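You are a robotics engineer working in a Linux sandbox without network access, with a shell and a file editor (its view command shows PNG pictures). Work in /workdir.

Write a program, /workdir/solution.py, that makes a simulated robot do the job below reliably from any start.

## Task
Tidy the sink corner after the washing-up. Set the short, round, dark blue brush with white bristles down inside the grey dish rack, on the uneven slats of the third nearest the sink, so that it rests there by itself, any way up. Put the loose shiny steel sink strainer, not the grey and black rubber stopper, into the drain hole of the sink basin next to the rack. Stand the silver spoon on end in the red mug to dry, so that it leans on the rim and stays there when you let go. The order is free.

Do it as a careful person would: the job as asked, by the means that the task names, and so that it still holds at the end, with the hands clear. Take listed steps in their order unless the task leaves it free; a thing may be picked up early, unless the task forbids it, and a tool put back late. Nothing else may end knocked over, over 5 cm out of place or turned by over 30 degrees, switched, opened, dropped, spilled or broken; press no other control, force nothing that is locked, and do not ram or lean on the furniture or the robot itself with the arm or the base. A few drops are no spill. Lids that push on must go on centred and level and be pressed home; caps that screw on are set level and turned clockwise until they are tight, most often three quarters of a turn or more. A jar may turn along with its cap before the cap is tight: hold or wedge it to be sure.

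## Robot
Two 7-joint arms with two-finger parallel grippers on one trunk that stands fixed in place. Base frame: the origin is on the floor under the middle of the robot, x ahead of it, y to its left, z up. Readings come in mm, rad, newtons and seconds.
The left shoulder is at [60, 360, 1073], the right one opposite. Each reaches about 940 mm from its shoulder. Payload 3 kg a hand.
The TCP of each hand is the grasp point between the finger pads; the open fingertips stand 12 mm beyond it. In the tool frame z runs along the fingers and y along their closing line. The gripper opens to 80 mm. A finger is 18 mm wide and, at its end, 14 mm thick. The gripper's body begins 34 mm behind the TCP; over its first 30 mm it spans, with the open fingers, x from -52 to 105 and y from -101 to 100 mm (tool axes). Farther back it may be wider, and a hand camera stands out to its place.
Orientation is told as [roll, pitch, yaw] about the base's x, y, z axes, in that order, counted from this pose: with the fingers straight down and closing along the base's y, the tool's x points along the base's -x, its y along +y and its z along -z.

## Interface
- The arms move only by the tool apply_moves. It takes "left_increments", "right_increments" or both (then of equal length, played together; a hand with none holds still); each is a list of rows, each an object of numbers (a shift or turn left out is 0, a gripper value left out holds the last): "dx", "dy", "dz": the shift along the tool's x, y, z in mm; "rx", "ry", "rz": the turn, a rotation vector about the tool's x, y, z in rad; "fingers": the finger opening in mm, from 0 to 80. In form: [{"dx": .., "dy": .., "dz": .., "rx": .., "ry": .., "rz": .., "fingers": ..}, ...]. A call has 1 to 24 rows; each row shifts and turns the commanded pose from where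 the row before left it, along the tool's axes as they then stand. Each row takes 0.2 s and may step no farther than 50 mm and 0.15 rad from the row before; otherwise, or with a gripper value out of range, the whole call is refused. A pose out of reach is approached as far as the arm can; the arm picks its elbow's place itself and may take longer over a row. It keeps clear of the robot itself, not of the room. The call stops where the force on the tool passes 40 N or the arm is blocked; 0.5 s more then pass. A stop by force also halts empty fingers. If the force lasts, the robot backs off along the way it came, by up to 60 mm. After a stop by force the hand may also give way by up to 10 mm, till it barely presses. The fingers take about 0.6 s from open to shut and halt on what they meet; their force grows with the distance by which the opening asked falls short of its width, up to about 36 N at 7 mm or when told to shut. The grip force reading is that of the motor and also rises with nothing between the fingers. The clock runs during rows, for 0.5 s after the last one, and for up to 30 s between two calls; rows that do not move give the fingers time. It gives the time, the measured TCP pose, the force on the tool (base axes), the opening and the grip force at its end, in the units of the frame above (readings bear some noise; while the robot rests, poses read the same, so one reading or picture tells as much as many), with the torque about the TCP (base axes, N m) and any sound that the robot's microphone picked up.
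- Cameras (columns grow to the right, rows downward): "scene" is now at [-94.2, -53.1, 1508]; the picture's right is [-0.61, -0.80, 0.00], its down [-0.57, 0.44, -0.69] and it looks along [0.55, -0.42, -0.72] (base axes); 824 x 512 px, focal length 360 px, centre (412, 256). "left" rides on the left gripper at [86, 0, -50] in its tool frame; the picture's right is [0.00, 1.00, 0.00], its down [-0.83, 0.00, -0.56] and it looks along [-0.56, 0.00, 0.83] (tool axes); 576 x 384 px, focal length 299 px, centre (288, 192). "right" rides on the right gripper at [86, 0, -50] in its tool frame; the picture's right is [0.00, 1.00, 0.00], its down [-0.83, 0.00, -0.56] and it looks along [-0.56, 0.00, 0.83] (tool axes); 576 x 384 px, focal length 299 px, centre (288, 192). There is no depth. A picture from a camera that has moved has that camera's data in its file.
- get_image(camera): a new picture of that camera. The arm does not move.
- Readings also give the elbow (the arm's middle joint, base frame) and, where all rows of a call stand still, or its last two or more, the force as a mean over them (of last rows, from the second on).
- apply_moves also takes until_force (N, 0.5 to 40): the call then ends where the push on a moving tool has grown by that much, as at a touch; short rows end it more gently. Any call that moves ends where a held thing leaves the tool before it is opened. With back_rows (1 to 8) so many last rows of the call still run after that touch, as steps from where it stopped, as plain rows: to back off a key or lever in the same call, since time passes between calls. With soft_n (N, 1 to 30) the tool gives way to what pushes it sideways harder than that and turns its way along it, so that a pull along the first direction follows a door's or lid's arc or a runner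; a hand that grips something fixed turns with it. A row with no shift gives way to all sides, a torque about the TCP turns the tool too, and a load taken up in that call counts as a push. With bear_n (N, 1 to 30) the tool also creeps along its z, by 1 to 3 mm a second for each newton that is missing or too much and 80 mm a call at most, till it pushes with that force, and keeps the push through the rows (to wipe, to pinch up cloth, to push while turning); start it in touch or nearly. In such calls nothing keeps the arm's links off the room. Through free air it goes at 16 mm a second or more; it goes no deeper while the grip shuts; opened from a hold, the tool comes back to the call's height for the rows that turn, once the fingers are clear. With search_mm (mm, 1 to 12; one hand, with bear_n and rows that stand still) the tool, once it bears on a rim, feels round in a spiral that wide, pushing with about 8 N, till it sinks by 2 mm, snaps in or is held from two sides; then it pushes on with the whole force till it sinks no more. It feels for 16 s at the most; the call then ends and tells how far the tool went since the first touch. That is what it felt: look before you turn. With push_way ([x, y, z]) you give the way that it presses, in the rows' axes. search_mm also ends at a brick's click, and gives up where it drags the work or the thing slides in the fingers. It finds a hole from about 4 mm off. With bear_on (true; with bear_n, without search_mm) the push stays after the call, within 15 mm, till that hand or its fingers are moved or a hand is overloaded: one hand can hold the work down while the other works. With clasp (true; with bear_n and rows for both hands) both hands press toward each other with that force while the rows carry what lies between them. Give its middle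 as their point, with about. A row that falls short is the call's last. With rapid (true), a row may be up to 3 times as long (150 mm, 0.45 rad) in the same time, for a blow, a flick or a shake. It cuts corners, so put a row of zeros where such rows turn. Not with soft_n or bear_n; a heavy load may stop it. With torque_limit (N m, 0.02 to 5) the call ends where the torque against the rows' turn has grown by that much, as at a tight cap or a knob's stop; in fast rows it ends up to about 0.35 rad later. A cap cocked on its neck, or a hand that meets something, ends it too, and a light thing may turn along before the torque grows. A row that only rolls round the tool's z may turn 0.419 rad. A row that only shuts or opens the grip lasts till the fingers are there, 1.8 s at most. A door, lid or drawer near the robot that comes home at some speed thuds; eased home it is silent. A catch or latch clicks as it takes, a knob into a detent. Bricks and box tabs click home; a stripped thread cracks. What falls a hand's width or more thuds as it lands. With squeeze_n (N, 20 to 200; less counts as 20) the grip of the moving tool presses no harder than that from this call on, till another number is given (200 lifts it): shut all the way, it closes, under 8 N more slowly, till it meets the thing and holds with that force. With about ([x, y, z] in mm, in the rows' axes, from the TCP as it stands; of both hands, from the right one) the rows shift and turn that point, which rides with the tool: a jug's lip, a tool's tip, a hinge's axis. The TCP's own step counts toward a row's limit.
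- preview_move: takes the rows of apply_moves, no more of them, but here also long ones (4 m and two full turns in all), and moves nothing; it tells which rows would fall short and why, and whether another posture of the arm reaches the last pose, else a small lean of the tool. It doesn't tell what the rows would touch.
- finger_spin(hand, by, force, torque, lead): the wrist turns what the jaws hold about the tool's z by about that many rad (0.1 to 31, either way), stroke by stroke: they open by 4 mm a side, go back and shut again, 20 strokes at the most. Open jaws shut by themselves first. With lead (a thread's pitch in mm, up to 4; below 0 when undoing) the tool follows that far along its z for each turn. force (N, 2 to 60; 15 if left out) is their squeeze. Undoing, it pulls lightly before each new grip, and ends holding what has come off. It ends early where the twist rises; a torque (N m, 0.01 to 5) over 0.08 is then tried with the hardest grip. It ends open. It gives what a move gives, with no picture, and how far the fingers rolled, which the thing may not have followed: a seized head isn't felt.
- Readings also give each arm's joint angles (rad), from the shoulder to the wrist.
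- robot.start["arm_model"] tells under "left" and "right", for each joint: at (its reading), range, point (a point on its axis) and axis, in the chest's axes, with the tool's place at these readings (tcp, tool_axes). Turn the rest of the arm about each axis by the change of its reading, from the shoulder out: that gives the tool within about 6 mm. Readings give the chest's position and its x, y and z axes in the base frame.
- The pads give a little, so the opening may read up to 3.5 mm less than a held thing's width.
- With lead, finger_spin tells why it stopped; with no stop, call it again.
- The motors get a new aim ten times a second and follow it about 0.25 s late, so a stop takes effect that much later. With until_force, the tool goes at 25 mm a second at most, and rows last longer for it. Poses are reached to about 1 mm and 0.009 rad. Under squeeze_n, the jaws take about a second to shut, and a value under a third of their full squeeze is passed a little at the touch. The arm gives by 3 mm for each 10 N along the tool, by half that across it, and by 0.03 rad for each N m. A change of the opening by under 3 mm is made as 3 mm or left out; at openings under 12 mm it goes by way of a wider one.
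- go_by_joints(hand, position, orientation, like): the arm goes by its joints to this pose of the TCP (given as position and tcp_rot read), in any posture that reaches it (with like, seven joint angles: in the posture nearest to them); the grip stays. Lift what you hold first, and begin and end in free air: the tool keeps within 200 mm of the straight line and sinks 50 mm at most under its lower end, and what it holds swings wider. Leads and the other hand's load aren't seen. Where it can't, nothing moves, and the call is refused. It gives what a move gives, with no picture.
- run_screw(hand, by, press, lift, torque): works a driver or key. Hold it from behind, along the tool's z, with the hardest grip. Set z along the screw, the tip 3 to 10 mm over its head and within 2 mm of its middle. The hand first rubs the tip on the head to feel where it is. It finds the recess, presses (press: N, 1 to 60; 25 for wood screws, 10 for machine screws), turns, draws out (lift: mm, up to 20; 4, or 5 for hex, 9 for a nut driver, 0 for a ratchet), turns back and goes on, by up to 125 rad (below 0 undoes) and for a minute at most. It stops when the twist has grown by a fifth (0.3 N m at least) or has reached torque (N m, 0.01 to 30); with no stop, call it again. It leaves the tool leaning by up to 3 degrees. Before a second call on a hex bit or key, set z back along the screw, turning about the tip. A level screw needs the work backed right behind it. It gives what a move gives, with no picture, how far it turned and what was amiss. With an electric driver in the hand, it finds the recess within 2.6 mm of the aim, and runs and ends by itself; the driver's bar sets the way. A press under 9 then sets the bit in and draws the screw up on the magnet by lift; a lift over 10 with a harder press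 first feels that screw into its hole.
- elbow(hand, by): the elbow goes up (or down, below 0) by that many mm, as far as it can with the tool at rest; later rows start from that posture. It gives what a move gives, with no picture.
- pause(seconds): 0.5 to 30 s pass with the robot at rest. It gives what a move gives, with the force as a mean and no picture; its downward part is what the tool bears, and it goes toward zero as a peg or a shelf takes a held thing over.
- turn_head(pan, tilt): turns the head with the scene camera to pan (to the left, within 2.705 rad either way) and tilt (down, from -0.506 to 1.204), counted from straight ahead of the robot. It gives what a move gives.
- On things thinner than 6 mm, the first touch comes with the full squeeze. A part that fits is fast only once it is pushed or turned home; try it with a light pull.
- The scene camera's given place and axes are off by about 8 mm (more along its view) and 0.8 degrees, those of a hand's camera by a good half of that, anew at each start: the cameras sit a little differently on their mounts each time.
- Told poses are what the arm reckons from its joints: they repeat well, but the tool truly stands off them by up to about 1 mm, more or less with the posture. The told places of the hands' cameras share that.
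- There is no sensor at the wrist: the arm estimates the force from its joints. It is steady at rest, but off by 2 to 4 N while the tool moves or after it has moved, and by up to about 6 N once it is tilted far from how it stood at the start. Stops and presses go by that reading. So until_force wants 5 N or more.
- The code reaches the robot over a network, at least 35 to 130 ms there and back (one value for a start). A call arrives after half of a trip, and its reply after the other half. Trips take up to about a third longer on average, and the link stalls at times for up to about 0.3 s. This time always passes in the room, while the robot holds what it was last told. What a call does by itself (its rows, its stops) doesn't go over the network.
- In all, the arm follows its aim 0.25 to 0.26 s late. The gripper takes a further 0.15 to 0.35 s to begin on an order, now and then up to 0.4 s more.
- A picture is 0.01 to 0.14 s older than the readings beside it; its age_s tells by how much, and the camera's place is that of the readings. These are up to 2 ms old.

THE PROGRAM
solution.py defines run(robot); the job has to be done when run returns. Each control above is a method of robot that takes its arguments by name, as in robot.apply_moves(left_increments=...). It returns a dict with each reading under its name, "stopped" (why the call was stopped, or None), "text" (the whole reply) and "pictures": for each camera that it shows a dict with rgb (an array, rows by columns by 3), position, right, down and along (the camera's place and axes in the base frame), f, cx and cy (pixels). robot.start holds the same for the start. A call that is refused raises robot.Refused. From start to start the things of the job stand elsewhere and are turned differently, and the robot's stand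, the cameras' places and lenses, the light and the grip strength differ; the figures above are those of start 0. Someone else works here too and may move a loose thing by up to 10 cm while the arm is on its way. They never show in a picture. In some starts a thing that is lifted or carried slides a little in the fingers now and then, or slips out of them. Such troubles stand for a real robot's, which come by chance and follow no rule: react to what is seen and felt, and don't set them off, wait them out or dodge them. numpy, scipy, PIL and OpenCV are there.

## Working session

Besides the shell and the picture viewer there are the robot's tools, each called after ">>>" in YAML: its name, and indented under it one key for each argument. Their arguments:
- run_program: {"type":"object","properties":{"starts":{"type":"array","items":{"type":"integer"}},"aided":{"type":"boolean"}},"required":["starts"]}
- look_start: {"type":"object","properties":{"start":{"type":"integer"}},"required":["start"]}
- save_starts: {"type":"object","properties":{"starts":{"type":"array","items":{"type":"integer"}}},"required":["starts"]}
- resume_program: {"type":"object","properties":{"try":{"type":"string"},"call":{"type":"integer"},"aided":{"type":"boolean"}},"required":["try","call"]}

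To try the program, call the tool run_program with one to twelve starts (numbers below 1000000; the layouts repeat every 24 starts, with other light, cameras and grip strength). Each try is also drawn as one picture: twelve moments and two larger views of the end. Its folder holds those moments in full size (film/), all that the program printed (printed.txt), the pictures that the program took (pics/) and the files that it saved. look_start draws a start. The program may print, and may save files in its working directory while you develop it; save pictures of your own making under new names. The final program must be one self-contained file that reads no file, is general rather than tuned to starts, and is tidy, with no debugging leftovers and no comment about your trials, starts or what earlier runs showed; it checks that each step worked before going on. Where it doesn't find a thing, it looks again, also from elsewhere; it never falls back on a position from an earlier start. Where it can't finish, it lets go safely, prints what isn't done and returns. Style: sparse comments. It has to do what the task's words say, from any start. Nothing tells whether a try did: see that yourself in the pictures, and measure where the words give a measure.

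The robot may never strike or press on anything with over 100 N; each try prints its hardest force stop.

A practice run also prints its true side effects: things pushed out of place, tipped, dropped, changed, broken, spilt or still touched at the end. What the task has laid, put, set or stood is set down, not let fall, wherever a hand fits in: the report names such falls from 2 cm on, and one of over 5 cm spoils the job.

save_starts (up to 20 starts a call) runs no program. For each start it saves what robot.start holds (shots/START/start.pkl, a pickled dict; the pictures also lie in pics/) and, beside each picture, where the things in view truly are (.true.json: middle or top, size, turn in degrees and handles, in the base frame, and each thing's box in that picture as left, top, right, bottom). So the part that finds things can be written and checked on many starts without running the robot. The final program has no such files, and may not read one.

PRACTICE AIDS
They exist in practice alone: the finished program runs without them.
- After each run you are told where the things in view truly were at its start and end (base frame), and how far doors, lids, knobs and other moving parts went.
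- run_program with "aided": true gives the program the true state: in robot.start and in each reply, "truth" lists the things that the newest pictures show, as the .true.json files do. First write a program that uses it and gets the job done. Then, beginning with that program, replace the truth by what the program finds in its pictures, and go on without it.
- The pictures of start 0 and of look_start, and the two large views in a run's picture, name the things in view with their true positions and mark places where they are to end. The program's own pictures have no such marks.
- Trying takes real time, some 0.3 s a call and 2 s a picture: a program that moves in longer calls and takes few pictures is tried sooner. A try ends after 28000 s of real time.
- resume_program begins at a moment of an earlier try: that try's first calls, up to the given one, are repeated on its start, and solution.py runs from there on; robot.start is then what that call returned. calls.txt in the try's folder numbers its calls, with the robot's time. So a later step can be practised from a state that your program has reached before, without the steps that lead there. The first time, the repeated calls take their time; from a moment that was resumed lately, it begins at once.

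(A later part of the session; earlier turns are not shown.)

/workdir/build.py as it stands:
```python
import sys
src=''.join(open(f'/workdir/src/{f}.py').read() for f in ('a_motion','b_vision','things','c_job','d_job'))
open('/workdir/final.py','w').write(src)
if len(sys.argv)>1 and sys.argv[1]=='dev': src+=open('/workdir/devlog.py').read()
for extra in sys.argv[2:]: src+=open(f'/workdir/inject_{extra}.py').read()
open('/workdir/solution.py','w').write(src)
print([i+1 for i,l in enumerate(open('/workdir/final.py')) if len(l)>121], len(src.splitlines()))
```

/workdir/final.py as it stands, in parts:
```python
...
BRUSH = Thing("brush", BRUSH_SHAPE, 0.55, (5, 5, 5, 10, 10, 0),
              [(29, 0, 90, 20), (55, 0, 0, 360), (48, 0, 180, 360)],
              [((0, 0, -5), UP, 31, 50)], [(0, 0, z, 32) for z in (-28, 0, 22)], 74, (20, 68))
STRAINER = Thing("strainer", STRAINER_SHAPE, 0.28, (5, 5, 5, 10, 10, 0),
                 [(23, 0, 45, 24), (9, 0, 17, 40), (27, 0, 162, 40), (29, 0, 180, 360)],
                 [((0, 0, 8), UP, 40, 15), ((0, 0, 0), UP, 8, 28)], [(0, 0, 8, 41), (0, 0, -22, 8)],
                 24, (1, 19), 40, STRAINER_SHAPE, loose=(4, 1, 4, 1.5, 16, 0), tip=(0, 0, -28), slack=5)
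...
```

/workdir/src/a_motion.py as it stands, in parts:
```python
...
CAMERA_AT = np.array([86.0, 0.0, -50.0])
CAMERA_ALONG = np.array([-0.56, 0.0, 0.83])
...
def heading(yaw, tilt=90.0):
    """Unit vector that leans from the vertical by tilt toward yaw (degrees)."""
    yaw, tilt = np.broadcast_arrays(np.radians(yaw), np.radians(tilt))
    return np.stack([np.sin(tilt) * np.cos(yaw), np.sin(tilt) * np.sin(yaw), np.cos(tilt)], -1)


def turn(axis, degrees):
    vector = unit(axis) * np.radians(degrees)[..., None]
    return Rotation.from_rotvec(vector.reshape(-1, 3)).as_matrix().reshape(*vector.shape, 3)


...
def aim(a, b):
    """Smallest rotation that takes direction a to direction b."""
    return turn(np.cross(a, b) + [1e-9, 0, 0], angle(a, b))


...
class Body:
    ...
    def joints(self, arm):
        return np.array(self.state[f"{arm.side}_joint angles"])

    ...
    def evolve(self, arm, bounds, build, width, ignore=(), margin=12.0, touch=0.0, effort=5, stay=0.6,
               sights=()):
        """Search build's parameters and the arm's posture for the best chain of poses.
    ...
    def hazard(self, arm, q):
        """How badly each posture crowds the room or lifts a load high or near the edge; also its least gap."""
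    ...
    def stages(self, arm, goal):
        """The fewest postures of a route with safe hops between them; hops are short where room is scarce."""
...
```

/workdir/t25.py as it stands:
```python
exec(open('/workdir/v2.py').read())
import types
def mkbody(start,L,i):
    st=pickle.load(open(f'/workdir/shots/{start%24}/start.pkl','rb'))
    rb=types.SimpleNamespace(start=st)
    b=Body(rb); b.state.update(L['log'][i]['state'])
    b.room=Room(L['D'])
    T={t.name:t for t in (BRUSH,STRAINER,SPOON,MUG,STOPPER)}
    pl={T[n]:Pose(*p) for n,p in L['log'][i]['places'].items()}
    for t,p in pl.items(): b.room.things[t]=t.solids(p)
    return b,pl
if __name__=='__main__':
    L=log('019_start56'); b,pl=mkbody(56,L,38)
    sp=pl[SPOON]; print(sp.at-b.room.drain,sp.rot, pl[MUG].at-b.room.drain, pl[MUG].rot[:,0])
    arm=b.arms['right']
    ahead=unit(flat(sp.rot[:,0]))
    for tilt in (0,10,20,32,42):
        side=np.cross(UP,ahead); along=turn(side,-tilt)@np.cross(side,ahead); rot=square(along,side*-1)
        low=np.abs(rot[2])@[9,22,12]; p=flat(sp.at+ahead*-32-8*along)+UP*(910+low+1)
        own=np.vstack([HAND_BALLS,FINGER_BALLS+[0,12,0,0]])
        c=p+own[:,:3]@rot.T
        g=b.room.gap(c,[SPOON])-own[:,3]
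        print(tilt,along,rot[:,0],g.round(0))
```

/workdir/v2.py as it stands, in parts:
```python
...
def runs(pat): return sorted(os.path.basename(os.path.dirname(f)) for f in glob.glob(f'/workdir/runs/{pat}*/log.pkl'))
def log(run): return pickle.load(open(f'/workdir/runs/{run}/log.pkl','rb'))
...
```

```bash
cd /workdir && cat > t41.py <<'E'
exec(open('t25.py').read().split("if __name__")[0])
part=int(sys.argv[1]); R=(runs('04'))[part::2]
res=[]; r2=np.random.default_rng(part)
t0=time.time()
for run in R:
    if time.time()-t0>450: break
    L=log(run); start=int(run.split('start')[1])
    ii=[i for i,e in enumerate(L['log']) if e['cam']=='right' and e['drain'] is not None and not e['load'] and e['state']['right_position'][0]>L['D'][0]+60 and abs(e['state']['right_position'][1]-L['D'][1])<200]
    for _ in range(8):
        i,j=r2.choice(ii,2,replace=False)
        b,pl=mkbody(start,L,i); arm=b.arms['right']
        goal=np.array(L['log'][j]['state']['right_joint angles'])
        if r2.random()<.6:
            goal=goal.copy(); goal[6]+=r2.choice([-1,1])*np.pi
            if not arm.low[6]<goal[6]<arm.high[6]: continue
        ends=b.hazard(arm,np.array([b.joints(arm),goal]))[1]
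        if ends.min()<12: continue
        t=time.process_time()
        try: st=[b.joints(arm)]+list(b.stages(arm,goal))
        except Trouble as e: print(run,i,j,'NOWAY',ends,flush=True); continue
        t=time.process_time()-t
        g=min(b.hazard(arm,np.linspace(a,c,60))[1].min() for a,c in zip(st,st[1:]))
        res.append((g,min(20,ends.min()-4),len(st)-1,t))
        if g<12: print(run,i,j,ends,g,len(st),t,flush=True)
res=np.array(res); print(len(res)); print(np.percentile(res,[0,5,50,95,100],axis=0))
E
(OMP_NUM_THREADS=1 python t41.py 0 > /tmp/o0 2>&1 &) ; OMP_NUM_THREADS=1 python t41.py 1 > /tmp/o1 2>&1; sleep 15; cat /tmp/o0 /tmp/o1
```

```text
61
[[20.7 16.7  1.   0. ]
 [20.8 16.8  1.   0. ]
 [30.6 20.   3.   0.4]
 [48.1 20.   7.   0.6]
 [49.7 20.   8.   0.6]]
61
[[12.7  8.7  1.   0. ]
 [20.8 16.8  2.   0. ]
 [30.  20.   3.   0.4]
 [61.4 20.   7.   0.6]
 [61.4 20.   7.   0.6]]
```

```bash
cd /workdir && cat > t42.py <<'E'
exec(open('t25.py').read().split("if __name__")[0])
part=int(sys.argv[1]); R=(runs('04'))[part::2]
res=[]; r2=np.random.default_rng(part)
t0=time.time()
for run in R:
    if time.time()-t0>420: break
    L=log(run); start=int(run.split('start')[1])
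    i=[i for i,e in enumerate(L['log']) if 'confirm' in e['tag']][0]-1
    b,pl=mkbody(start,L,i); arm=b.arms['right']; room=b.room; del room.things[BRUSH]
    target=pl[STRAINER].at
    def build(x):
        yaw, tilt, roll, far = x.T
        back = heading(yaw, tilt)
        rot = turn(back, roll) @ aim(CAMERA_ALONG, -back)
        return (target + back*far[:,None] - rot @ CAMERA_AT)[:, None], rot[:, None], 0*yaw
    qs=[]
    for _ in range(7):
        p=b.evolve(arm,[(-180,180),(0,65),(-180,180),(160,240)],build,80,margin=30,stay=0,effort=2)
        if p and p.gap>15: qs.append(p.q)
    for a,goal in zip(qs,qs[1:]):
        b.state['right_joint angles']=a.tolist()
        ends=b.hazard(arm,np.array([a,goal]))[1]
        t=time.process_time()
        try: st=[a]+list(b.stages(arm,goal))
        except Trouble as e: print(run,'NOWAY',ends,a,goal,flush=True); continue
        t=time.process_time()-t
        g=min(b.hazard(arm,np.linspace(a,c,60))[1].min() for a,c in zip(st,st[1:]))
        res.append((g,min(20,ends.min()-4),len(st)-1,t))
        if g<12: print(run,ends,g,len(st),t,flush=True)
res=np.array(res); print(len(res)); print(np.percentile(res,[0,5,50,95,100],axis=0))
E
(OMP_NUM_THREADS=1 python t42.py 0 > /tmp/o0 2>&1 &) ; OMP_NUM_THREADS=1 python t42.py 1 > /tmp/o1 2>&1; sleep 25; cat /tmp/o0 /tmp/o1
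```

```text
90
[[20.  20.   1.   0. ]
 [30.  20.   2.   0.1]
 [32.1 20.   3.   0.4]
 [37.5 20.   8.   0.7]
 [41.1 20.   9.   2.9]]
84
[[27.3 20.   1.   0. ]
 [30.5 20.   1.   0. ]
 [32.8 20.   3.   0.4]
 [38.7 20.   6.   0.6]
 [47.3 20.  10.   1.5]]
```

```bash
cd /workdir && python build.py dev
```

```text
[] 1845
```

>>> run_program:
  starts: [172,173,182,186,185,191,194,196,206,210,177,184]
  aided: true

```text
start 172: the program crashed; ended at 315 s after 195 calls; force stops 0; side effects: none; picture: runs/053_start172/film.png
truly, at the start (base frame, mm): palm brush middle [917.0, -252.0, 958.0], turned -6.0 degrees; dish rack top [769.0, 64.0, 941.0], turned -90.0 degrees; basket strainer middle [921.0, -345.0, 951.0], turned -89.0 degrees; basket drain hole top [659.0, -299.0, 728.0], turned -90.0 degrees; spoon middle [484.0, 241.0, 919.0], turned 117.0 degrees; pull-down spray head middle [736.0, -319.0, 1147.0], slid to -0.0 (shut 0.0, open 75.0); dish rack middle [789.0, 164.0, 979.0], turned -90.0 degrees; mug middle [413.0, 7.0, 957.0], turned -68.0 degrees; tea towel middle [581.0, 475.0, 913.0], its own corners [[455.0, 565.0, 911.0], [453.0, 559.0, 913.0], [463.0, 560.0, 914.0], [464.0, 563.0, 916.0]], 26% lying open
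truly, at the end (base frame, mm): palm brush middle [733.0, 70.0, 970.0], turned 7.0 degrees; basket strainer middle [658.0, -300.0, 735.0], turned -29.0 degrees; basket drain hole top [659.0, -299.0, 728.0], turned -90.0 degrees; spoon middle [433.0, 27.0, 992.0], turned -175.0 degrees; tea towel middle [581.0, 475.0, 913.0], its own corners [[455.0, 565.0, 911.0], [453.0, 559.0, 913.0], [463.0, 560.0, 914.0], [464.0, 563.0, 916.0]], 26% lying open
truly, parts that move: pull-down spray head slides from 0 (shut) to 75 (open) mm: -0 at the start, -0 to -0 on the way, -0 at the end; tap spout turns from -45 (shut) to 48 (open) degrees: -45.1 at the start, -45.1 to -45.1 on the way, -45.1 at the end; brush soap button slides from 0 (shut) to 6 (open) mm: -0 at the start, -0 to -0 on the way, -0 at the end; tap lever turns from 0 (shut) to 42 (open) degrees: -0 at the start, -0 to -0 on the way, -0 at the end; tap heat knob turns from 0 (shut) to 90 (open) degrees: -0 at the start, -0 to -0 on the way, -0 at the end; left sink cupboard door turns from 0 (shut) to 108 (open) degrees: 0 at the start, 0 to 0 on the way, 0 at the end; pan cupboard door turns from 0 (shut) to 108 (open) degrees: 0 at the start, 0 to 0 on the way, 0 at the end
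strainer: the fingers missed the strainer
Done.
Traceback (most recent call last):
  File "solution.py", line 1845, in run
    say('end'); pickle.dump(dict(log=LOG,hops=HOPS,routes=ROUTES,D=J[0].room and J[0].room.drain),open('log.pkl','wb'))
                ~~~~~~~~~~~^^^^^^^^^^^^^^^^^^^^^^^^^^^^^^^^^^^^^^^^^^^^^^^^^^^^^^^^^^^^^^^^^^^^^^^^^^^^^^^^^^^^^^^^^^^^
_pickle.PicklingError: Can't pickle <class '<run_path>.Route'>: import of module '<run_path>' failed

start 173: the program crashed; ended at 320 s after 198 calls; force stops 0; side effects: none; picture: runs/053_start173/film.png
truly, at the start (base frame, mm): palm brush middle [867.0, -302.0, 958.0], turned -6.0 degrees; dish rack top [719.0, 14.0, 941.0], turned -90.0 degrees; basket strainer middle [871.0, -395.0, 951.0], turned -89.0 degrees; basket drain hole top [609.0, -349.0, 728.0], turned -90.0 degrees; spoon middle [400.0, 268.0, 919.0], turned -168.0 degrees; mug middle [386.0, 45.0, 957.0], turned 66.0 degrees; brush soap button middle [872.0, -254.0, 957.0], slid to -0.0 (shut 0.0, open 6.0); dish rack middle [739.0, 114.0, 979.0], turned -90.0 degrees; disposer stopper middle [842.0, -176.0, 930.0], turned -90.0 degrees
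truly, at the end (base frame, mm): palm brush middle [706.0, 9.0, 971.0], turned 1.0 degrees; dish rack top [719.0, 14.0, 941.0], turned -90.0 degrees; basket strainer middle [609.0, -348.0, 735.0], turned 144.0 degrees; basket drain hole top [609.0, -349.0, 728.0], turned -90.0 degrees; spoon middle [381.0, 2.0, 993.0], turned 100.0 degrees; tea towel middle [531.0, 425.0, 913.0], its own corners [[405.0, 515.0, 911.0], [403.0, 509.0, 913.0], [413.0, 510.0, 914.0], [414.0, 513.0, 916.0]], 26% lying open
truly, parts that move: brush soap button slides from 0 (shut) to 6 (open) mm: -0 at the start, -0 to -0 on the way, -0 at the end; pull-down spray head slides from 0 (shut) to 75 (open) mm: -0 at the start, -0 to -0 on the way, -0 at the end; tap spout turns from -45 (shut) to 48 (open) degrees: -45.1 at the start, -45.1 to -45.1 on the way, -45.1 at the end; tap lever turns from 0 (shut) to 42 (open) degrees: -0 at the start, -0 to -0 on the way, -0 at the end; tap heat knob turns from 0 (shut) to 90 (open) degrees: -0 at the start, -0 to -0 on the way, -0 at the end; left sink cupboard door turns from 0 (shut) to 108 (open) degrees: 0 at the start, 0 to 0 on the way, 0 at the end; pan cupboard door turns from 0 (shut) to 108 (open) degrees: 0 at the start, 0 to 0 on the way, 0 at the end
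Done.
Traceback (most recent call last):
  File "solution.py", line 1845, in run
    say('end'); pickle.dump(dict(log=LOG,hops=HOPS,routes=ROUTES,D=J[0].room and J[0].room.drain),open('log.pkl','wb'))
                ~~~~~~~~~~~^^^^^^^^^^^^^^^^^^^^^^^^^^^^^^^^^^^^^^^^^^^^^^^^^^^^^^^^^^^^^^^^^^^^^^^^^^^^^^^^^^^^^^^^^^^^
_pickle.PicklingError: Can't pickle <class '<run_path>.Route'>: import of module '<run_path>' failed

start 182: the program crashed; ended at 338 s after 210 calls; force stops 0; side effects: none; picture: runs/053_start182/film.png
truly, at the start (base frame, mm): palm brush middle [917.0, -351.0, 958.0], turned -6.0 degrees; dish rack top [769.0, -36.0, 941.0], turned -90.0 degrees; basket strainer middle [921.0, -445.0, 951.0], turned -89.0 degrees; basket drain hole top [659.0, -399.0, 728.0], turned -90.0 degrees; spoon middle [418.0, 243.0, 919.0], turned -93.0 degrees; dish rack middle [789.0, 65.0, 979.0], turned -90.0 degrees; pull-down spray head middle [736.0, -419.0, 1147.0], slid to -0.0 (shut 0.0, open 75.0); mug middle [436.0, -52.0, 957.0], turned -87.0 degrees; tea towel middle [581.0, 375.0, 913.0], its own corners [[455.0, 465.0, 911.0], [453.0, 459.0, 913.0], [463.0, 460.0, 914.0], [464.0, 463.0, 916.0]], 26% lying open; rack cutlery cup middle [962.0, -58.0, 969.0], turned -90.0 degrees; tap spout middle [841.0, -521.0, 1252.0], turned to -45.1 degrees (shut -45.0, open 48.0)
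truly, at the end (base frame, mm): palm brush middle [754.0, -39.0, 971.0], turned 3.0 degrees; dish rack top [769.0, -36.0, 941.0], turned -90.0 degrees; basket strainer middle [659.0, -400.0, 735.0], turned 85.0 degrees; basket drain hole top [659.0, -399.0, 728.0], turned -90.0 degrees; spoon middle [438.0, -61.0, 992.0], turned 97.0 degrees
truly, parts that move: pull-down spray head slides from 0 (shut) to 75 (open) mm: -0 at the start, -0 to -0 on the way, -0 at the end; tap spout turns from -45 (shut) to 48 (open) degrees: -45.1 at the start, -45.1 to -45.1 on the way, -45.1 at the end; brush soap button slides from 0 (shut) to 6 (open) mm: -0 at the start, -0 to -0 on the way, -0 at the end; tap lever turns from 0 (shut) to 42 (open) degrees: -0 at the start, -0 to -0 on the way, -0 at the end; tap heat knob turns from 0 (shut) to 90 (open) degrees: -0 at the start, -0 to -0 on the way, -0 at the end; spray button slides from 0 (shut) to 2 (open) mm: -0 at the start, -0 to -0 on the way, -0 at the end; left sink cupboard door turns from 0 (shut) to 108 (open) degrees: 0 at the start, 0 to 0 on the way, 0 at the end; pan cupboard door turns from 0 (shut) to 108 (open) degrees: 0 at the start, 0 to 0 on the way, 0 at the end
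Done.
Traceback (most recent call last):
  File "solution.py", line 1845, in run
    say('end'); pickle.dump(dict(log=LOG,hops=HOPS,routes=ROUTES,D=J[0].room and J[0].room.drain),open('log.pkl','wb'))
                ~~~~~~~~~~~^^^^^^^^^^^^^^^^^^^^^^^^^^^^^^^^^^^^^^^^^^^^^^^^^^^^^^^^^^^^^^^^^^^^^^^^^^^^^^^^^^^^^^^^^^^^
_pickle.PicklingError: Can't pickle <class '<run_path>.Route'>: import of module '<run_path>' failed

start 186: the program crashed; ended at 373 s after 231 calls; force stops 0; side effects: none; picture: runs/053_start186/film.png
truly, at the start (base frame, mm): palm brush middle [917.0, -352.0, 958.0], turned -6.0 degrees; dish rack top [769.0, -36.0, 941.0], turned -90.0 degrees; basket strainer middle [921.0, -445.0, 951.0], turned -89.0 degrees; basket drain hole top [659.0, -399.0, 728.0], turned -90.0 degrees; spoon middle [481.0, 79.0, 919.0], turned 60.0 degrees; mug middle [461.0, -107.0, 957.0], turned 35.0 degrees; pull-down spray head middle [736.0, -419.0, 1147.0], slid to -0.0 (shut 0.0, open 75.0); dish rack middle [789.0, 64.0, 979.0], turned -90.0 degrees
truly, at the end (base frame, mm): palm brush middle [756.0, -34.0, 970.0], turned 2.0 degrees; dish rack top [769.0, -36.0, 941.0], turned -90.0 degrees; basket strainer middle [660.0, -401.0, 735.0], turned 107.0 degrees; basket drain hole top [659.0, -399.0, 728.0], turned -90.0 degrees; spoon middle [468.0, -131.0, 993.0], turned 150.0 degrees; red mug top [446.0, -117.0, 917.0], turned 35.0 degrees
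truly, parts that move: pull-down spray head slides from 0 (shut) to 75 (open) mm: -0 at the start, -0 to -0 on the way, -0 at the end; tap spout turns from -45 (shut) to 48 (open) degrees: -45.1 at the start, -45.1 to -45.1 on the way, -45.1 at the end; brush soap button slides from 0 (shut) to 6 (open) mm: -0 at the start, -0 to -0 on the way, -0 at the end; tap lever turns from 0 (shut) to 42 (open) degrees: -0 at the start, -0 to -0 on the way, -0 at the end; tap heat knob turns from 0 (shut) to 90 (open) degrees: -0 at the start, -0 to -0 on the way, -0 at the end; left sink cupboard door turns from 0 (shut) to 108 (open) degrees: 0 at the start, 0 to 0 on the way, 0 at the end; pan cupboard door turns from 0 (shut) to 108 (open) degrees: 0 at the start, 0 to 0 on the way, 0 at the end
Done.
Traceback (most recent call last):
  File "solution.py", line 1845, in run
    say('end'); pickle.dump(dict(log=LOG,hops=HOPS,routes=ROUTES,D=J[0].room and J[0].room.drain),open('log.pkl','wb'))
                ~~~~~~~~~~~^^^^^^^^^^^^^^^^^^^^^^^^^^^^^^^^^^^^^^^^^^^^^^^^^^^^^^^^^^^^^^^^^^^^^^^^^^^^^^^^^^^^^^^^^^^^
_pickle.PicklingError: Can't pickle <class '<run_path>.Route'>: import of module '<run_path>' failed

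start 185: the program crashed; ended at 372 s after 223 calls; force stops 0; side effects: none; picture: runs/053_start185/film.png
truly, at the start (base frame, mm): palm brush middle [867.0, -302.0, 958.0], turned -6.0 degrees; dish rack top [719.0, 14.0, 941.0], turned -90.0 degrees; basket strainer middle [871.0, -395.0, 951.0], turned -89.0 degrees; basket drain hole top [609.0, -349.0, 728.0], turned -90.0 degrees; spoon middle [452.0, 177.0, 919.0], turned -110.0 degrees; pull-down spray head middle [686.0, -369.0, 1147.0], slid to -0.0 (shut 0.0, open 75.0); spray button middle [690.0, -385.0, 1134.0], slid to -0.0 (shut 0.0, open 2.0); dish rack middle [739.0, 114.0, 979.0], turned -90.0 degrees; tap spout middle [791.0, -471.0, 1252.0], turned to -45.1 degrees (shut -45.0, open 48.0); mug middle [397.0, -17.0, 957.0], turned 93.0 degrees; rack cutlery cup middle [912.0, -8.0, 969.0], turned -90.0 degrees; tea towel middle [531.0, 425.0, 913.0], its own corners [[405.0, 515.0, 911.0], [403.0, 509.0, 913.0], [413.0, 510.0, 914.0], [414.0, 513.0, 916.0]], 26% lying open
truly, at the end (base frame, mm): palm brush middle [700.0, 11.0, 971.0], turned 3.0 degrees; dish rack top [719.0, 14.0, 941.0], turned -90.0 degrees; basket strainer middle [609.0, -348.0, 734.0], turned -35.0 degrees; basket drain hole top [609.0, -349.0, 728.0], turned -90.0 degrees; spoon middle [401.0, -62.0, 992.0], turned 99.0 degrees; tea towel middle [531.0, 425.0, 913.0], its own corners [[405.0, 515.0, 911.0], [403.0, 509.0, 913.0], [413.0, 510.0, 914.0], [414.0, 513.0, 916.0]], 26% lying open
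truly, parts that move: pull-down spray head slides from 0 (shut) to 75 (open) mm: -0 at the start, -0 to -0 on the way, -0 at the end; spray button slides from 0 (shut) to 2 (open) mm: -0 at the start, -0 to -0 on the way, -0 at the end; tap spout turns from -45 (shut) to 48 (open) degrees: -45.1 at the start, -45.1 to -45.1 on the way, -45.1 at the end; brush soap button slides from 0 (shut) to 6 (open) mm: -0 at the start, -0 to -0 on the way, -0 at the end; tap lever turns from 0 (shut) to 42 (open) degrees: -0 at the start, -0 to -0 on the way, -0 at the end; tap heat knob turns from 0 (shut) to 90 (open) degrees: -0 at the start, -0 to -0 on the way, -0 at the end; left sink cupboard door turns from 0 (shut) to 108 (open) degrees: 0 at the start, 0 to 0 on the way, 0 at the end; pan cupboard door turns from 0 (shut) to 108 (open) degrees: 0 at the start, 0 to 0 on the way, 0 at the end
Done.
Traceback (most recent call last):
  File "solution.py", line 1845, in run
    say('end'); pickle.dump(dict(log=LOG,hops=HOPS,routes=ROUTES,D=J[0].room and J[0].room.drain),open('log.pkl','wb'))
                ~~~~~~~~~~~^^^^^^^^^^^^^^^^^^^^^^^^^^^^^^^^^^^^^^^^^^^^^^^^^^^^^^^^^^^^^^^^^^^^^^^^^^^^^^^^^^^^^^^^^^^^
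_pickle.PicklingError: Can't pickle <class '<run_path>.Route'>: import of module '<run_path>' failed

start 191: the program crashed; ended at 332 s after 208 calls; force stops 0; side effects: none; picture: runs/053_start191/film.png
truly, at the start (base frame, mm): palm brush middle [817.0, -152.0, 958.0], turned -6.0 degrees; dish rack top [669.0, 164.0, 941.0], turned -90.0 degrees; basket strainer middle [821.0, -245.0, 951.0], turned -89.0 degrees; basket drain hole top [559.0, -199.0, 728.0], turned -90.0 degrees; spoon middle [343.0, 261.0, 919.0], turned 178.0 degrees; red mug top [394.0, 90.0, 917.0], turned 168.0 degrees; pull-down spray head middle [636.0, -219.0, 1147.0], slid to -0.0 (shut 0.0, open 75.0); spray button middle [640.0, -235.0, 1134.0], slid to -0.0 (shut 0.0, open 2.0); dish rack middle [689.0, 264.0, 979.0], turned -90.0 degrees; mug middle [376.0, 94.0, 957.0], turned 168.0 degrees; tap spout middle [741.0, -321.0, 1252.0], turned to -45.1 degrees (shut -45.0, open 48.0); rack cutlery cup middle [862.0, 142.0, 969.0], turned -90.0 degrees; tea towel middle [481.0, 575.0, 913.0], its own corners [[355.0, 665.0, 911.0], [353.0, 659.0, 913.0], [363.0, 660.0, 914.0], [364.0, 663.0, 916.0]], 26% lying open; disposer stopper middle [792.0, -26.0, 930.0], turned -90.0 degrees
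truly, at the end (base frame, mm): palm brush middle [676.0, 172.0, 971.0], turned 17.0 degrees; dish rack top [669.0, 164.0, 941.0], turned -90.0 degrees; basket strainer middle [560.0, -199.0, 735.0], turned 3.0 degrees; basket drain hole top [559.0, -199.0, 728.0], turned -90.0 degrees; spoon middle [420.0, 83.0, 992.0], turned 165.0 degrees; tea towel middle [481.0, 575.0, 913.0], its own corners [[355.0, 665.0, 911.0], [353.0, 659.0, 913.0], [363.0, 660.0, 914.0], [364.0, 663.0, 916.0]], 26% lying open
truly, parts that move: pull-down spray head slides from 0 (shut) to 75 (open) mm: -0 at the start, -0 to -0 on the way, -0 at the end; spray button slides from 0 (shut) to 2 (open) mm: -0 at the start, -0 to -0 on the way, -0 at the end; tap spout turns from -45 (shut) to 48 (open) degrees: -45.1 at the start, -45.1 to -45.1 on the way, -45.1 at the end; tap lever turns from 0 (shut) to 42 (open) degrees: -0 at the start, -0 to -0 on the way, -0 at the end; tap heat knob turns from 0 (shut) to 90 (open) degrees: -0 at the start, -0 to -0 on the way, -0 at the end; brush soap button slides from 0 (shut) to 6 (open) mm: -0 at the start, -0 to -0 on the way, -0 at the end; left sink cupboard door turns from 0 (shut) to 108 (open) degrees: 0 at the start, 0 to 0 on the way, 0 at the end; pan cupboard door turns from 0 (shut) to 108 (open) degrees: 0 at the start, 0 to 0 on the way, 0 at the end
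Done.
Traceback (most recent call last):
  File "solution.py", line 1845, in run
    say('end'); pickle.dump(dict(log=LOG,hops=HOPS,routes=ROUTES,D=J[0].room and J[0].room.drain),open('log.pkl','wb'))
                ~~~~~~~~~~~^^^^^^^^^^^^^^^^^^^^^^^^^^^^^^^^^^^^^^^^^^^^^^^^^^^^^^^^^^^^^^^^^^^^^^^^^^^^^^^^^^^^^^^^^^^^
_pickle.PicklingError: Can't pickle <class '<run_path>.Route'>: import of module '<run_path>' failed

start 194: the program crashed; ended at 367 s after 230 calls; force stops 0; side effects: none; picture: runs/053_start194/film.png
truly, at the start (base frame, mm): palm brush middle [817.0, -152.0, 958.0], turned -6.0 degrees; dish rack top [669.0, 164.0, 941.0], turned -90.0 degrees; basket strainer middle [821.0, -245.0, 951.0], turned -89.0 degrees; basket drain hole top [559.0, -199.0, 728.0], turned -90.0 degrees; spoon middle [369.0, 368.0, 919.0], turned -160.0 degrees; pull-down spray head middle [636.0, -219.0, 1147.0], slid to -0.0 (shut 0.0, open 75.0); spray button middle [640.0, -235.0, 1134.0], slid to -0.0 (shut 0.0, open 2.0); tap spout middle [741.0, -321.0, 1252.0], turned to -45.1 degrees (shut -45.0, open 48.0); mug middle [350.0, 107.0, 957.0], turned 72.0 degrees; tap lever middle [749.0, -471.0, 990.0], turned to -0.0 degrees (shut 0.0, open 42.0); dish rack middle [689.0, 264.0, 979.0], turned -90.0 degrees; tap heat knob middle [802.0, -466.0, 991.0], turned to -0.0 degrees (shut 0.0, open 90.0); ribbed drip mat middle [781.0, -402.0, 923.0], turned -90.0 degrees; brush soap button middle [822.0, -104.0, 957.0], slid to -0.0 (shut 0.0, open 6.0)
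truly, at the end (base frame, mm): palm brush middle [654.0, 160.0, 970.0], turned 19.0 degrees; dish rack top [669.0, 164.0, 941.0], turned -90.0 degrees; basket strainer middle [558.0, -198.0, 735.0], turned -64.0 degrees; basket drain hole top [559.0, -199.0, 728.0], turned -90.0 degrees; spoon middle [326.0, 70.0, 992.0], turned 49.0 degrees; tea towel middle [481.0, 575.0, 913.0], its own corners [[355.0, 665.0, 911.0], [353.0, 659.0, 913.0], [363.0, 660.0, 914.0], [364.0, 663.0, 916.0]], 26% lying open
truly, parts that move: pull-down spray head slides from 0 (shut) to 75 (open) mm: -0 at the start, -0 to -0 on the way, -0 at the end; spray button slides from 0 (shut) to 2 (open) mm: -0 at the start, -0 to -0 on the way, -0 at the end; tap spout turns from -45 (shut) to 48 (open) degrees: -45.1 at the start, -45.1 to -45.1 on the way, -45.1 at the end; tap lever turns from 0 (shut) to 42 (open) degrees: -0 at the start, -0 to -0 on the way, -0 at the end; tap heat knob turns from 0 (shut) to 90 (open) degrees: -0 at the start, -0 to -0 on the way, -0 at the end; brush soap button slides from 0 (shut) to 6 (open) mm: -0 at the start, -0 to -0 on the way, -0 at the end; left sink cupboard door turns from 0 (shut) to 108 (open) degrees: 0 at the start, 0 to 0 on the way, 0 at the end; pan cupboard door turns from 0 (shut) to 108 (open) degrees: 0 at the start, 0 to 0 on the way, 0 at the end
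spoon: the spoon is not where it was
Done.
Traceback (most recent call last):
  File "solution.py", line 1845, in run
    say('end'); pickle.dump(dict(log=LOG,hops=HOPS,routes=ROUTES,D=J[0].room and J[0].room.drain),open('log.pkl','wb'))
                ~~~~~~~~~~~^^^^^^^^^^^^^^^^^^^^^^^^^^^^^^^^^^^^^^^^^^^^^^^^^^^^^^^^^^^^^^^^^^^^^^^^^^^^^^^^^^^^^^^^^^^^
_pickle.PicklingError: Can't pickle <class '<run_path>.Route'>: import of module '<run_path>' failed

start 196: the program crashed; ended at 337 s after 209 calls; force stops 0; side effects: none; picture: runs/053_start196/film.png
truly, at the start (base frame, mm): palm brush middle [917.0, -251.0, 958.0], turned -6.0 degrees; dish rack top [769.0, 64.0, 941.0], turned -90.0 degrees; basket strainer middle [921.0, -345.0, 951.0], turned -89.0 degrees; basket drain hole top [659.0, -299.0, 728.0], turned -90.0 degrees; spoon middle [484.0, 241.0, 919.0], turned 117.0 degrees; pull-down spray head middle [736.0, -319.0, 1147.0], slid to -0.0 (shut 0.0, open 75.0); dish rack middle [789.0, 165.0, 979.0], turned -90.0 degrees; mug middle [413.0, 7.0, 957.0], turned -68.0 degrees; brush soap button middle [922.0, -204.0, 957.0], slid to -0.0 (shut 0.0, open 6.0); disposer stopper middle [892.0, -126.0, 930.0], turned -90.0 degrees
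truly, at the end (base frame, mm): palm brush middle [761.0, 57.0, 971.0], turned 6.0 degrees; dish rack top [769.0, 64.0, 941.0], turned -90.0 degrees; basket strainer middle [659.0, -297.0, 735.0], turned 116.0 degrees; basket drain hole top [659.0, -299.0, 728.0], turned -90.0 degrees; spoon middle [418.0, 0.0, 992.0], turned 118.0 degrees; tea towel middle [581.0, 475.0, 913.0], its own corners [[455.0, 565.0, 911.0], [453.0, 559.0, 913.0], [463.0, 560.0, 914.0], [464.0, 563.0, 916.0]], 26% lying open
truly, parts that move: pull-down spray head slides from 0 (shut) to 75 (open) mm: -0 at the start, -0 to -0 on the way, -0 at the end; brush soap button slides from 0 (shut) to 6 (open) mm: -0 at the start, -0 to -0 on the way, -0 at the end; tap spout turns from -45 (shut) to 48 (open) degrees: -45.1 at the start, -45.1 to -45.1 on the way, -45.1 at the end; tap lever turns from 0 (shut) to 42 (open) degrees: -0 at the start, -0 to -0 on the way, -0 at the end; tap heat knob turns from 0 (shut) to 90 (open) degrees: -0 at the start, -0 to -0 on the way, -0 at the end; spray button slides from 0 (shut) to 2 (open) mm: -0 at the start, -0 to -0 on the way, -0 at the end; left sink cupboard door turns from 0 (shut) to 108 (open) degrees: 0 at the start, 0 to 0 on the way, 0 at the end; pan cupboard door turns from 0 (shut) to 108 (open) degrees: 0 at the start, 0 to 0 on the way, 0 at the end
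Done.
Traceback (most recent call last):
  File "solution.py", line 1845, in run
    say('end'); pickle.dump(dict(log=LOG,hops=HOPS,routes=ROUTES,D=J[0].room and J[0].room.drain),open('log.pkl','wb'))
                ~~~~~~~~~~~^^^^^^^^^^^^^^^^^^^^^^^^^^^^^^^^^^^^^^^^^^^^^^^^^^^^^^^^^^^^^^^^^^^^^^^^^^^^^^^^^^^^^^^^^^^^
_pickle.PicklingError: Can't pickle <class '<run_path>.Route'>: import of module '<run_path>' failed

start 206: the program crashed; ended at 322 s after 201 calls; force stops 0; side effects: none; picture: runs/053_start206/film.png
truly, at the start (base frame, mm): palm brush middle [917.0, -352.0, 958.0], turned -6.0 degrees; dish rack top [769.0, -36.0, 941.0], turned -90.0 degrees; basket strainer middle [921.0, -445.0, 951.0], turned -89.0 degrees; basket drain hole top [659.0, -399.0, 728.0], turned -90.0 degrees; spoon middle [418.0, 243.0, 919.0], turned -93.0 degrees; red mug top [435.0, -34.0, 917.0], turned -87.0 degrees; mug middle [436.0, -52.0, 957.0], turned -87.0 degrees; dish rack middle [789.0, 64.0, 979.0], turned -90.0 degrees; tea towel middle [581.0, 375.0, 913.0], its own corners [[455.0, 465.0, 911.0], [453.0, 459.0, 913.0], [463.0, 460.0, 914.0], [464.0, 463.0, 916.0]], 26% lying open
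truly, at the end (base frame, mm): palm brush middle [751.0, -30.0, 971.0], turned 1.0 degrees; dish rack top [769.0, -36.0, 941.0], turned -90.0 degrees; basket strainer middle [658.0, -398.0, 735.0], turned -85.0 degrees; basket drain hole top [659.0, -399.0, 728.0], turned -90.0 degrees; spoon middle [441.0, -60.0, 993.0], turned 107.0 degrees
truly, parts that move: pull-down spray head slides from 0 (shut) to 75 (open) mm: -0 at the start, -0 to -0 on the way, -0 at the end; tap spout turns from -45 (shut) to 48 (open) degrees: -45.1 at the start, -45.1 to -45.1 on the way, -45.1 at the end; brush soap button slides from 0 (shut) to 6 (open) mm: -0 at the start, -0 to -0 on the way, -0 at the end; tap lever turns from 0 (shut) to 42 (open) degrees: -0 at the start, -0 to -0 on the way, -0 at the end; tap heat knob turns from 0 (shut) to 90 (open) degrees: -0 at the start, -0 to -0 on the way, -0 at the end; spray button slides from 0 (shut) to 2 (open) mm: -0 at the start, -0 to -0 on the way, -0 at the end; left sink cupboard door turns from 0 (shut) to 108 (open) degrees: 0 at the start, 0 to 0 on the way, 0 at the end; pan cupboard door turns from 0 (shut) to 108 (open) degrees: 0 at the start, 0 to 0 on the way, 0 at the end
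Done.
Traceback (most recent call last):
  File "solution.py", line 1845, in run
    say('end'); pickle.dump(dict(log=LOG,hops=HOPS,routes=ROUTES,D=J[0].room and J[0].room.drain),open('log.pkl','wb'))
                ~~~~~~~~~~~^^^^^^^^^^^^^^^^^^^^^^^^^^^^^^^^^^^^^^^^^^^^^^^^^^^^^^^^^^^^^^^^^^^^^^^^^^^^^^^^^^^^^^^^^^^^
_pickle.PicklingError: Can't pickle <class '<run_path>.Route'>: import of module '<run_path>' failed

start 210: the program crashed; ended at 339 s after 213 calls; force stops 0; side effects: none; picture: runs/053_start210/film.png
truly, at the start (base frame, mm): palm brush middle [917.0, -351.0, 958.0], turned -6.0 degrees; dish rack top [769.0, -36.0, 941.0], turned -90.0 degrees; basket strainer middle [921.0, -445.0, 951.0], turned -89.0 degrees; basket drain hole top [659.0, -399.0, 728.0], turned -90.0 degrees; spoon middle [481.0, 79.0, 919.0], turned 60.0 degrees; red mug top [446.0, -117.0, 917.0], turned 35.0 degrees; pull-down spray head middle [736.0, -419.0, 1147.0], slid to -0.0 (shut 0.0, open 75.0); mug middle [461.0, -107.0, 957.0], turned 35.0 degrees; tap spout middle [841.0, -521.0, 1252.0], turned to -45.1 degrees (shut -45.0, open 48.0)
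truly, at the end (base frame, mm): palm brush middle [778.0, -37.0, 971.0], turned 0.0 degrees; dish rack top [769.0, -36.0, 941.0], turned -90.0 degrees; basket strainer middle [658.0, -399.0, 735.0], turned -89.0 degrees; basket drain hole top [659.0, -399.0, 728.0], turned -90.0 degrees; spoon middle [471.0, -126.0, 993.0], turned 157.0 degrees
truly, parts that move: pull-down spray head slides from 0 (shut) to 75 (open) mm: -0 at the start, -0 to -0 on the way, -0 at the end; tap spout turns from -45 (shut) to 48 (open) degrees: -45.1 at the start, -45.1 to -45.1 on the way, -45.1 at the end; brush soap button slides from 0 (shut) to 6 (open) mm: -0 at the start, -0 to -0 on the way, -0 at the end; tap lever turns from 0 (shut) to 42 (open) degrees: -0 at the start, -0 to -0 on the way, -0 at the end; tap heat knob turns from 0 (shut) to 90 (open) degrees: -0 at the start, -0 to -0 on the way, -0 at the end; left sink cupboard door turns from 0 (shut) to 108 (open) degrees: 0 at the start, 0 to 0 on the way, 0 at the end; pan cupboard door turns from 0 (shut) to 108 (open) degrees: 0 at the start, 0 to 0 on the way, 0 at the end
Done.
Traceback (most recent call last):
  File "solution.py", line 1845, in run
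    say('end'); pickle.dump(dict(log=LOG,hops=HOPS,routes=ROUTES,D=J[0].room and J[0].room.drain),open('log.pkl','wb'))
                ~~~~~~~~~~~^^^^^^^^^^^^^^^^^^^^^^^^^^^^^^^^^^^^^^^^^^^^^^^^^^^^^^^^^^^^^^^^^^^^^^^^^^^^^^^^^^^^^^^^^^^^
_pickle.PicklingError: Can't pickle <class '<run_path>.Route'>: import of module '<run_path>' failed

start 177: the program crashed; ended at 367 s after 230 calls; force stops 0; side effects: none; picture: runs/053_start177/film.png
truly, at the start (base frame, mm): palm brush middle [817.0, -351.0, 958.0], turned -6.0 degrees; dish rack top [669.0, -36.0, 941.0], turned -90.0 degrees; basket strainer middle [821.0, -445.0, 951.0], turned -89.0 degrees; basket drain hole top [559.0, -399.0, 728.0], turned -90.0 degrees; spoon middle [340.0, 171.0, 919.0], turned -6.0 degrees; pull-down spray head middle [636.0, -419.0, 1147.0], slid to -0.0 (shut 0.0, open 75.0); spray button middle [640.0, -435.0, 1134.0], slid to -0.0 (shut 0.0, open 2.0); tap spout middle [741.0, -521.0, 1252.0], turned to -45.1 degrees (shut -45.0, open 48.0); dish rack middle [689.0, 65.0, 979.0], turned -90.0 degrees; mug middle [320.0, -49.0, 957.0], turned -144.0 degrees; tap lever middle [749.0, -671.0, 990.0], turned to -0.0 degrees (shut 0.0, open 42.0); tap heat knob middle [802.0, -666.0, 991.0], turned to -0.0 degrees (shut 0.0, open 90.0); ribbed drip mat middle [781.0, -602.0, 923.0], turned -90.0 degrees; rack cutlery cup middle [862.0, -58.0, 969.0], turned -90.0 degrees; brush soap button middle [822.0, -304.0, 957.0], slid to -0.0 (shut 0.0, open 6.0)
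truly, at the end (base frame, mm): palm brush middle [658.0, -39.0, 971.0], turned 2.0 degrees; dish rack top [669.0, -36.0, 941.0], turned -90.0 degrees; basket strainer middle [559.0, -398.0, 735.0], turned -48.0 degrees; basket drain hole top [559.0, -399.0, 728.0], turned -90.0 degrees; spoon middle [360.0, -31.0, 993.0], turned -162.0 degrees; pull-down spray head middle [636.0, -419.0, 1147.0], slid to -0.0 (shut 0.0, open 75.0); tea towel middle [481.0, 375.0, 913.0], its own corners [[355.0, 465.0, 911.0], [353.0, 459.0, 913.0], [363.0, 460.0, 914.0], [364.0, 463.0, 916.0]], 26% lying open
truly, parts that move: pull-down spray head slides from 0 (shut) to 75 (open) mm: -0 at the start, -0 to -0 on the way, -0 at the end; spray button slides from 0 (shut) to 2 (open) mm: -0 at the start, -0 to -0 on the way, -0 at the end; tap spout turns from -45 (shut) to 48 (open) degrees: -45.1 at the start, -45.1 to -45.1 on the way, -45.1 at the end; tap lever turns from 0 (shut) to 42 (open) degrees: -0 at the start, -0 to -0 on the way, -0 at the end; tap heat knob turns from 0 (shut) to 90 (open) degrees: -0 at the start, -0 to -0 on the way, -0 at the end; brush soap button slides from 0 (shut) to 6 (open) mm: -0 at the start, -0 to -0 on the way, -0 at the end; left sink cupboard door turns from 0 (shut) to 108 (open) degrees: 0 at the start, 0 to 0 on the way, 0 at the end; pan cupboard door turns from 0 (shut) to 108 (open) degrees: 0 at the start, 0 to 0 on the way, 0 at the end
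spoon: the spoon is not where it was
Done.
Traceback (most recent call last):
  File "solution.py", line 1845, in run
    say('end'); pickle.dump(dict(log=LOG,hops=HOPS,routes=ROUTES,D=J[0].room and J[0].room.drain),open('log.pkl','wb'))
                ~~~~~~~~~~~^^^^^^^^^^^^^^^^^^^^^^^^^^^^^^^^^^^^^^^^^^^^^^^^^^^^^^^^^^^^^^^^^^^^^^^^^^^^^^^^^^^^^^^^^^^^
_pickle.PicklingError: Can't pickle <class '<run_path>.Route'>: import of module '<run_path>' failed

start 184: the program crashed; ended at 328 s after 209 calls; force stops 0; side effects: none; picture: runs/053_start184/film.png
truly, at the start (base frame, mm): palm brush middle [767.0, -301.0, 958.0], turned -6.0 degrees; dish rack top [619.0, 14.0, 941.0], turned -90.0 degrees; basket strainer middle [771.0, -395.0, 951.0], turned -89.0 degrees; basket drain hole top [509.0, -349.0, 728.0], turned -90.0 degrees; spoon middle [345.0, 154.0, 919.0], turned 71.0 degrees; pull-down spray head middle [586.0, -369.0, 1147.0], slid to -0.0 (shut 0.0, open 75.0); spray button middle [590.0, -385.0, 1134.0], slid to -0.0 (shut 0.0, open 2.0); tap spout middle [691.0, -471.0, 1252.0], turned to -45.1 degrees (shut -45.0, open 48.0); dish rack middle [639.0, 115.0, 979.0], turned -90.0 degrees; tap lever middle [699.0, -621.0, 990.0], turned to -0.0 degrees (shut 0.0, open 42.0); mug middle [299.0, -26.0, 957.0], turned 130.0 degrees; brush soap button middle [772.0, -254.0, 957.0], slid to -0.0 (shut 0.0, open 6.0); ribbed drip mat middle [731.0, -552.0, 923.0], turned -90.0 degrees; tap heat knob middle [752.0, -616.0, 991.0], turned to -0.0 degrees (shut 0.0, open 90.0); rack cutlery cup middle [812.0, -8.0, 969.0], turned -90.0 degrees; disposer stopper middle [742.0, -176.0, 930.0], turned -90.0 degrees
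truly, at the end (base frame, mm): palm brush middle [605.0, 11.0, 971.0], turned 1.0 degrees; basket strainer middle [509.0, -348.0, 735.0], turned 153.0 degrees; basket drain hole top [509.0, -349.0, 728.0], turned -90.0 degrees; spoon middle [334.0, -53.0, 992.0], turned 150.0 degrees; tea towel middle [431.0, 425.0, 913.0], its own corners [[305.0, 515.0, 911.0], [303.0, 509.0, 913.0], [313.0, 510.0, 914.0], [314.0, 513.0, 916.0]], 26% lying open; pull-down spray head middle [586.0, -369.0, 1147.0], slid to -0.0 (shut 0.0, open 75.0); tap spout middle [691.0, -471.0, 1252.0], turned to -45.1 degrees (shut -45.0, open 48.0)
truly, parts that move: pull-down spray head slides from 0 (shut) to 75 (open) mm: -0 at the start, -0 to -0 on the way, -0 at the end; spray button slides from 0 (shut) to 2 (open) mm: -0 at the start, -0 to -0 on the way, -0 at the end; tap spout turns from -45 (shut) to 48 (open) degrees: -45.1 at the start, -45.1 to -45.1 on the way, -45.1 at the end; tap lever turns from 0 (shut) to 42 (open) degrees: -0 at the start, -0 to -0 on the way, -0 at the end; brush soap button slides from 0 (shut) to 6 (open) mm: -0 at the start, -0 to -0 on the way, -0 at the end; tap heat knob turns from 0 (shut) to 90 (open) degrees: -0 at the start, -0 to -0 on the way, -0 at the end; left sink cupboard door turns from 0 (shut) to 108 (open) degrees: 0 at the start, 0 to 0 on the way, 0 at the end; pan cupboard door turns from 0 (shut) to 108 (open) degrees: 0 at the start, 0 to 0 on the way, 0 at the end
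strainer: the strainer has slipped out of the fingers
Done.
Traceback (most recent call last):
  File "solution.py", line 1845, in run
    say('end'); pickle.dump(dict(log=LOG,hops=HOPS,routes=ROUTES,D=J[0].room and J[0].room.drain),open('log.pkl','wb'))
                ~~~~~~~~~~~^^^^^^^^^^^^^^^^^^^^^^^^^^^^^^^^^^^^^^^^^^^^^^^^^^^^^^^^^^^^^^^^^^^^^^^^^^^^^^^^^^^^^^^^^^^^
_pickle.PicklingError: Can't pickle <class '<run_path>.Route'>: import of module '<run_path>' failed
```

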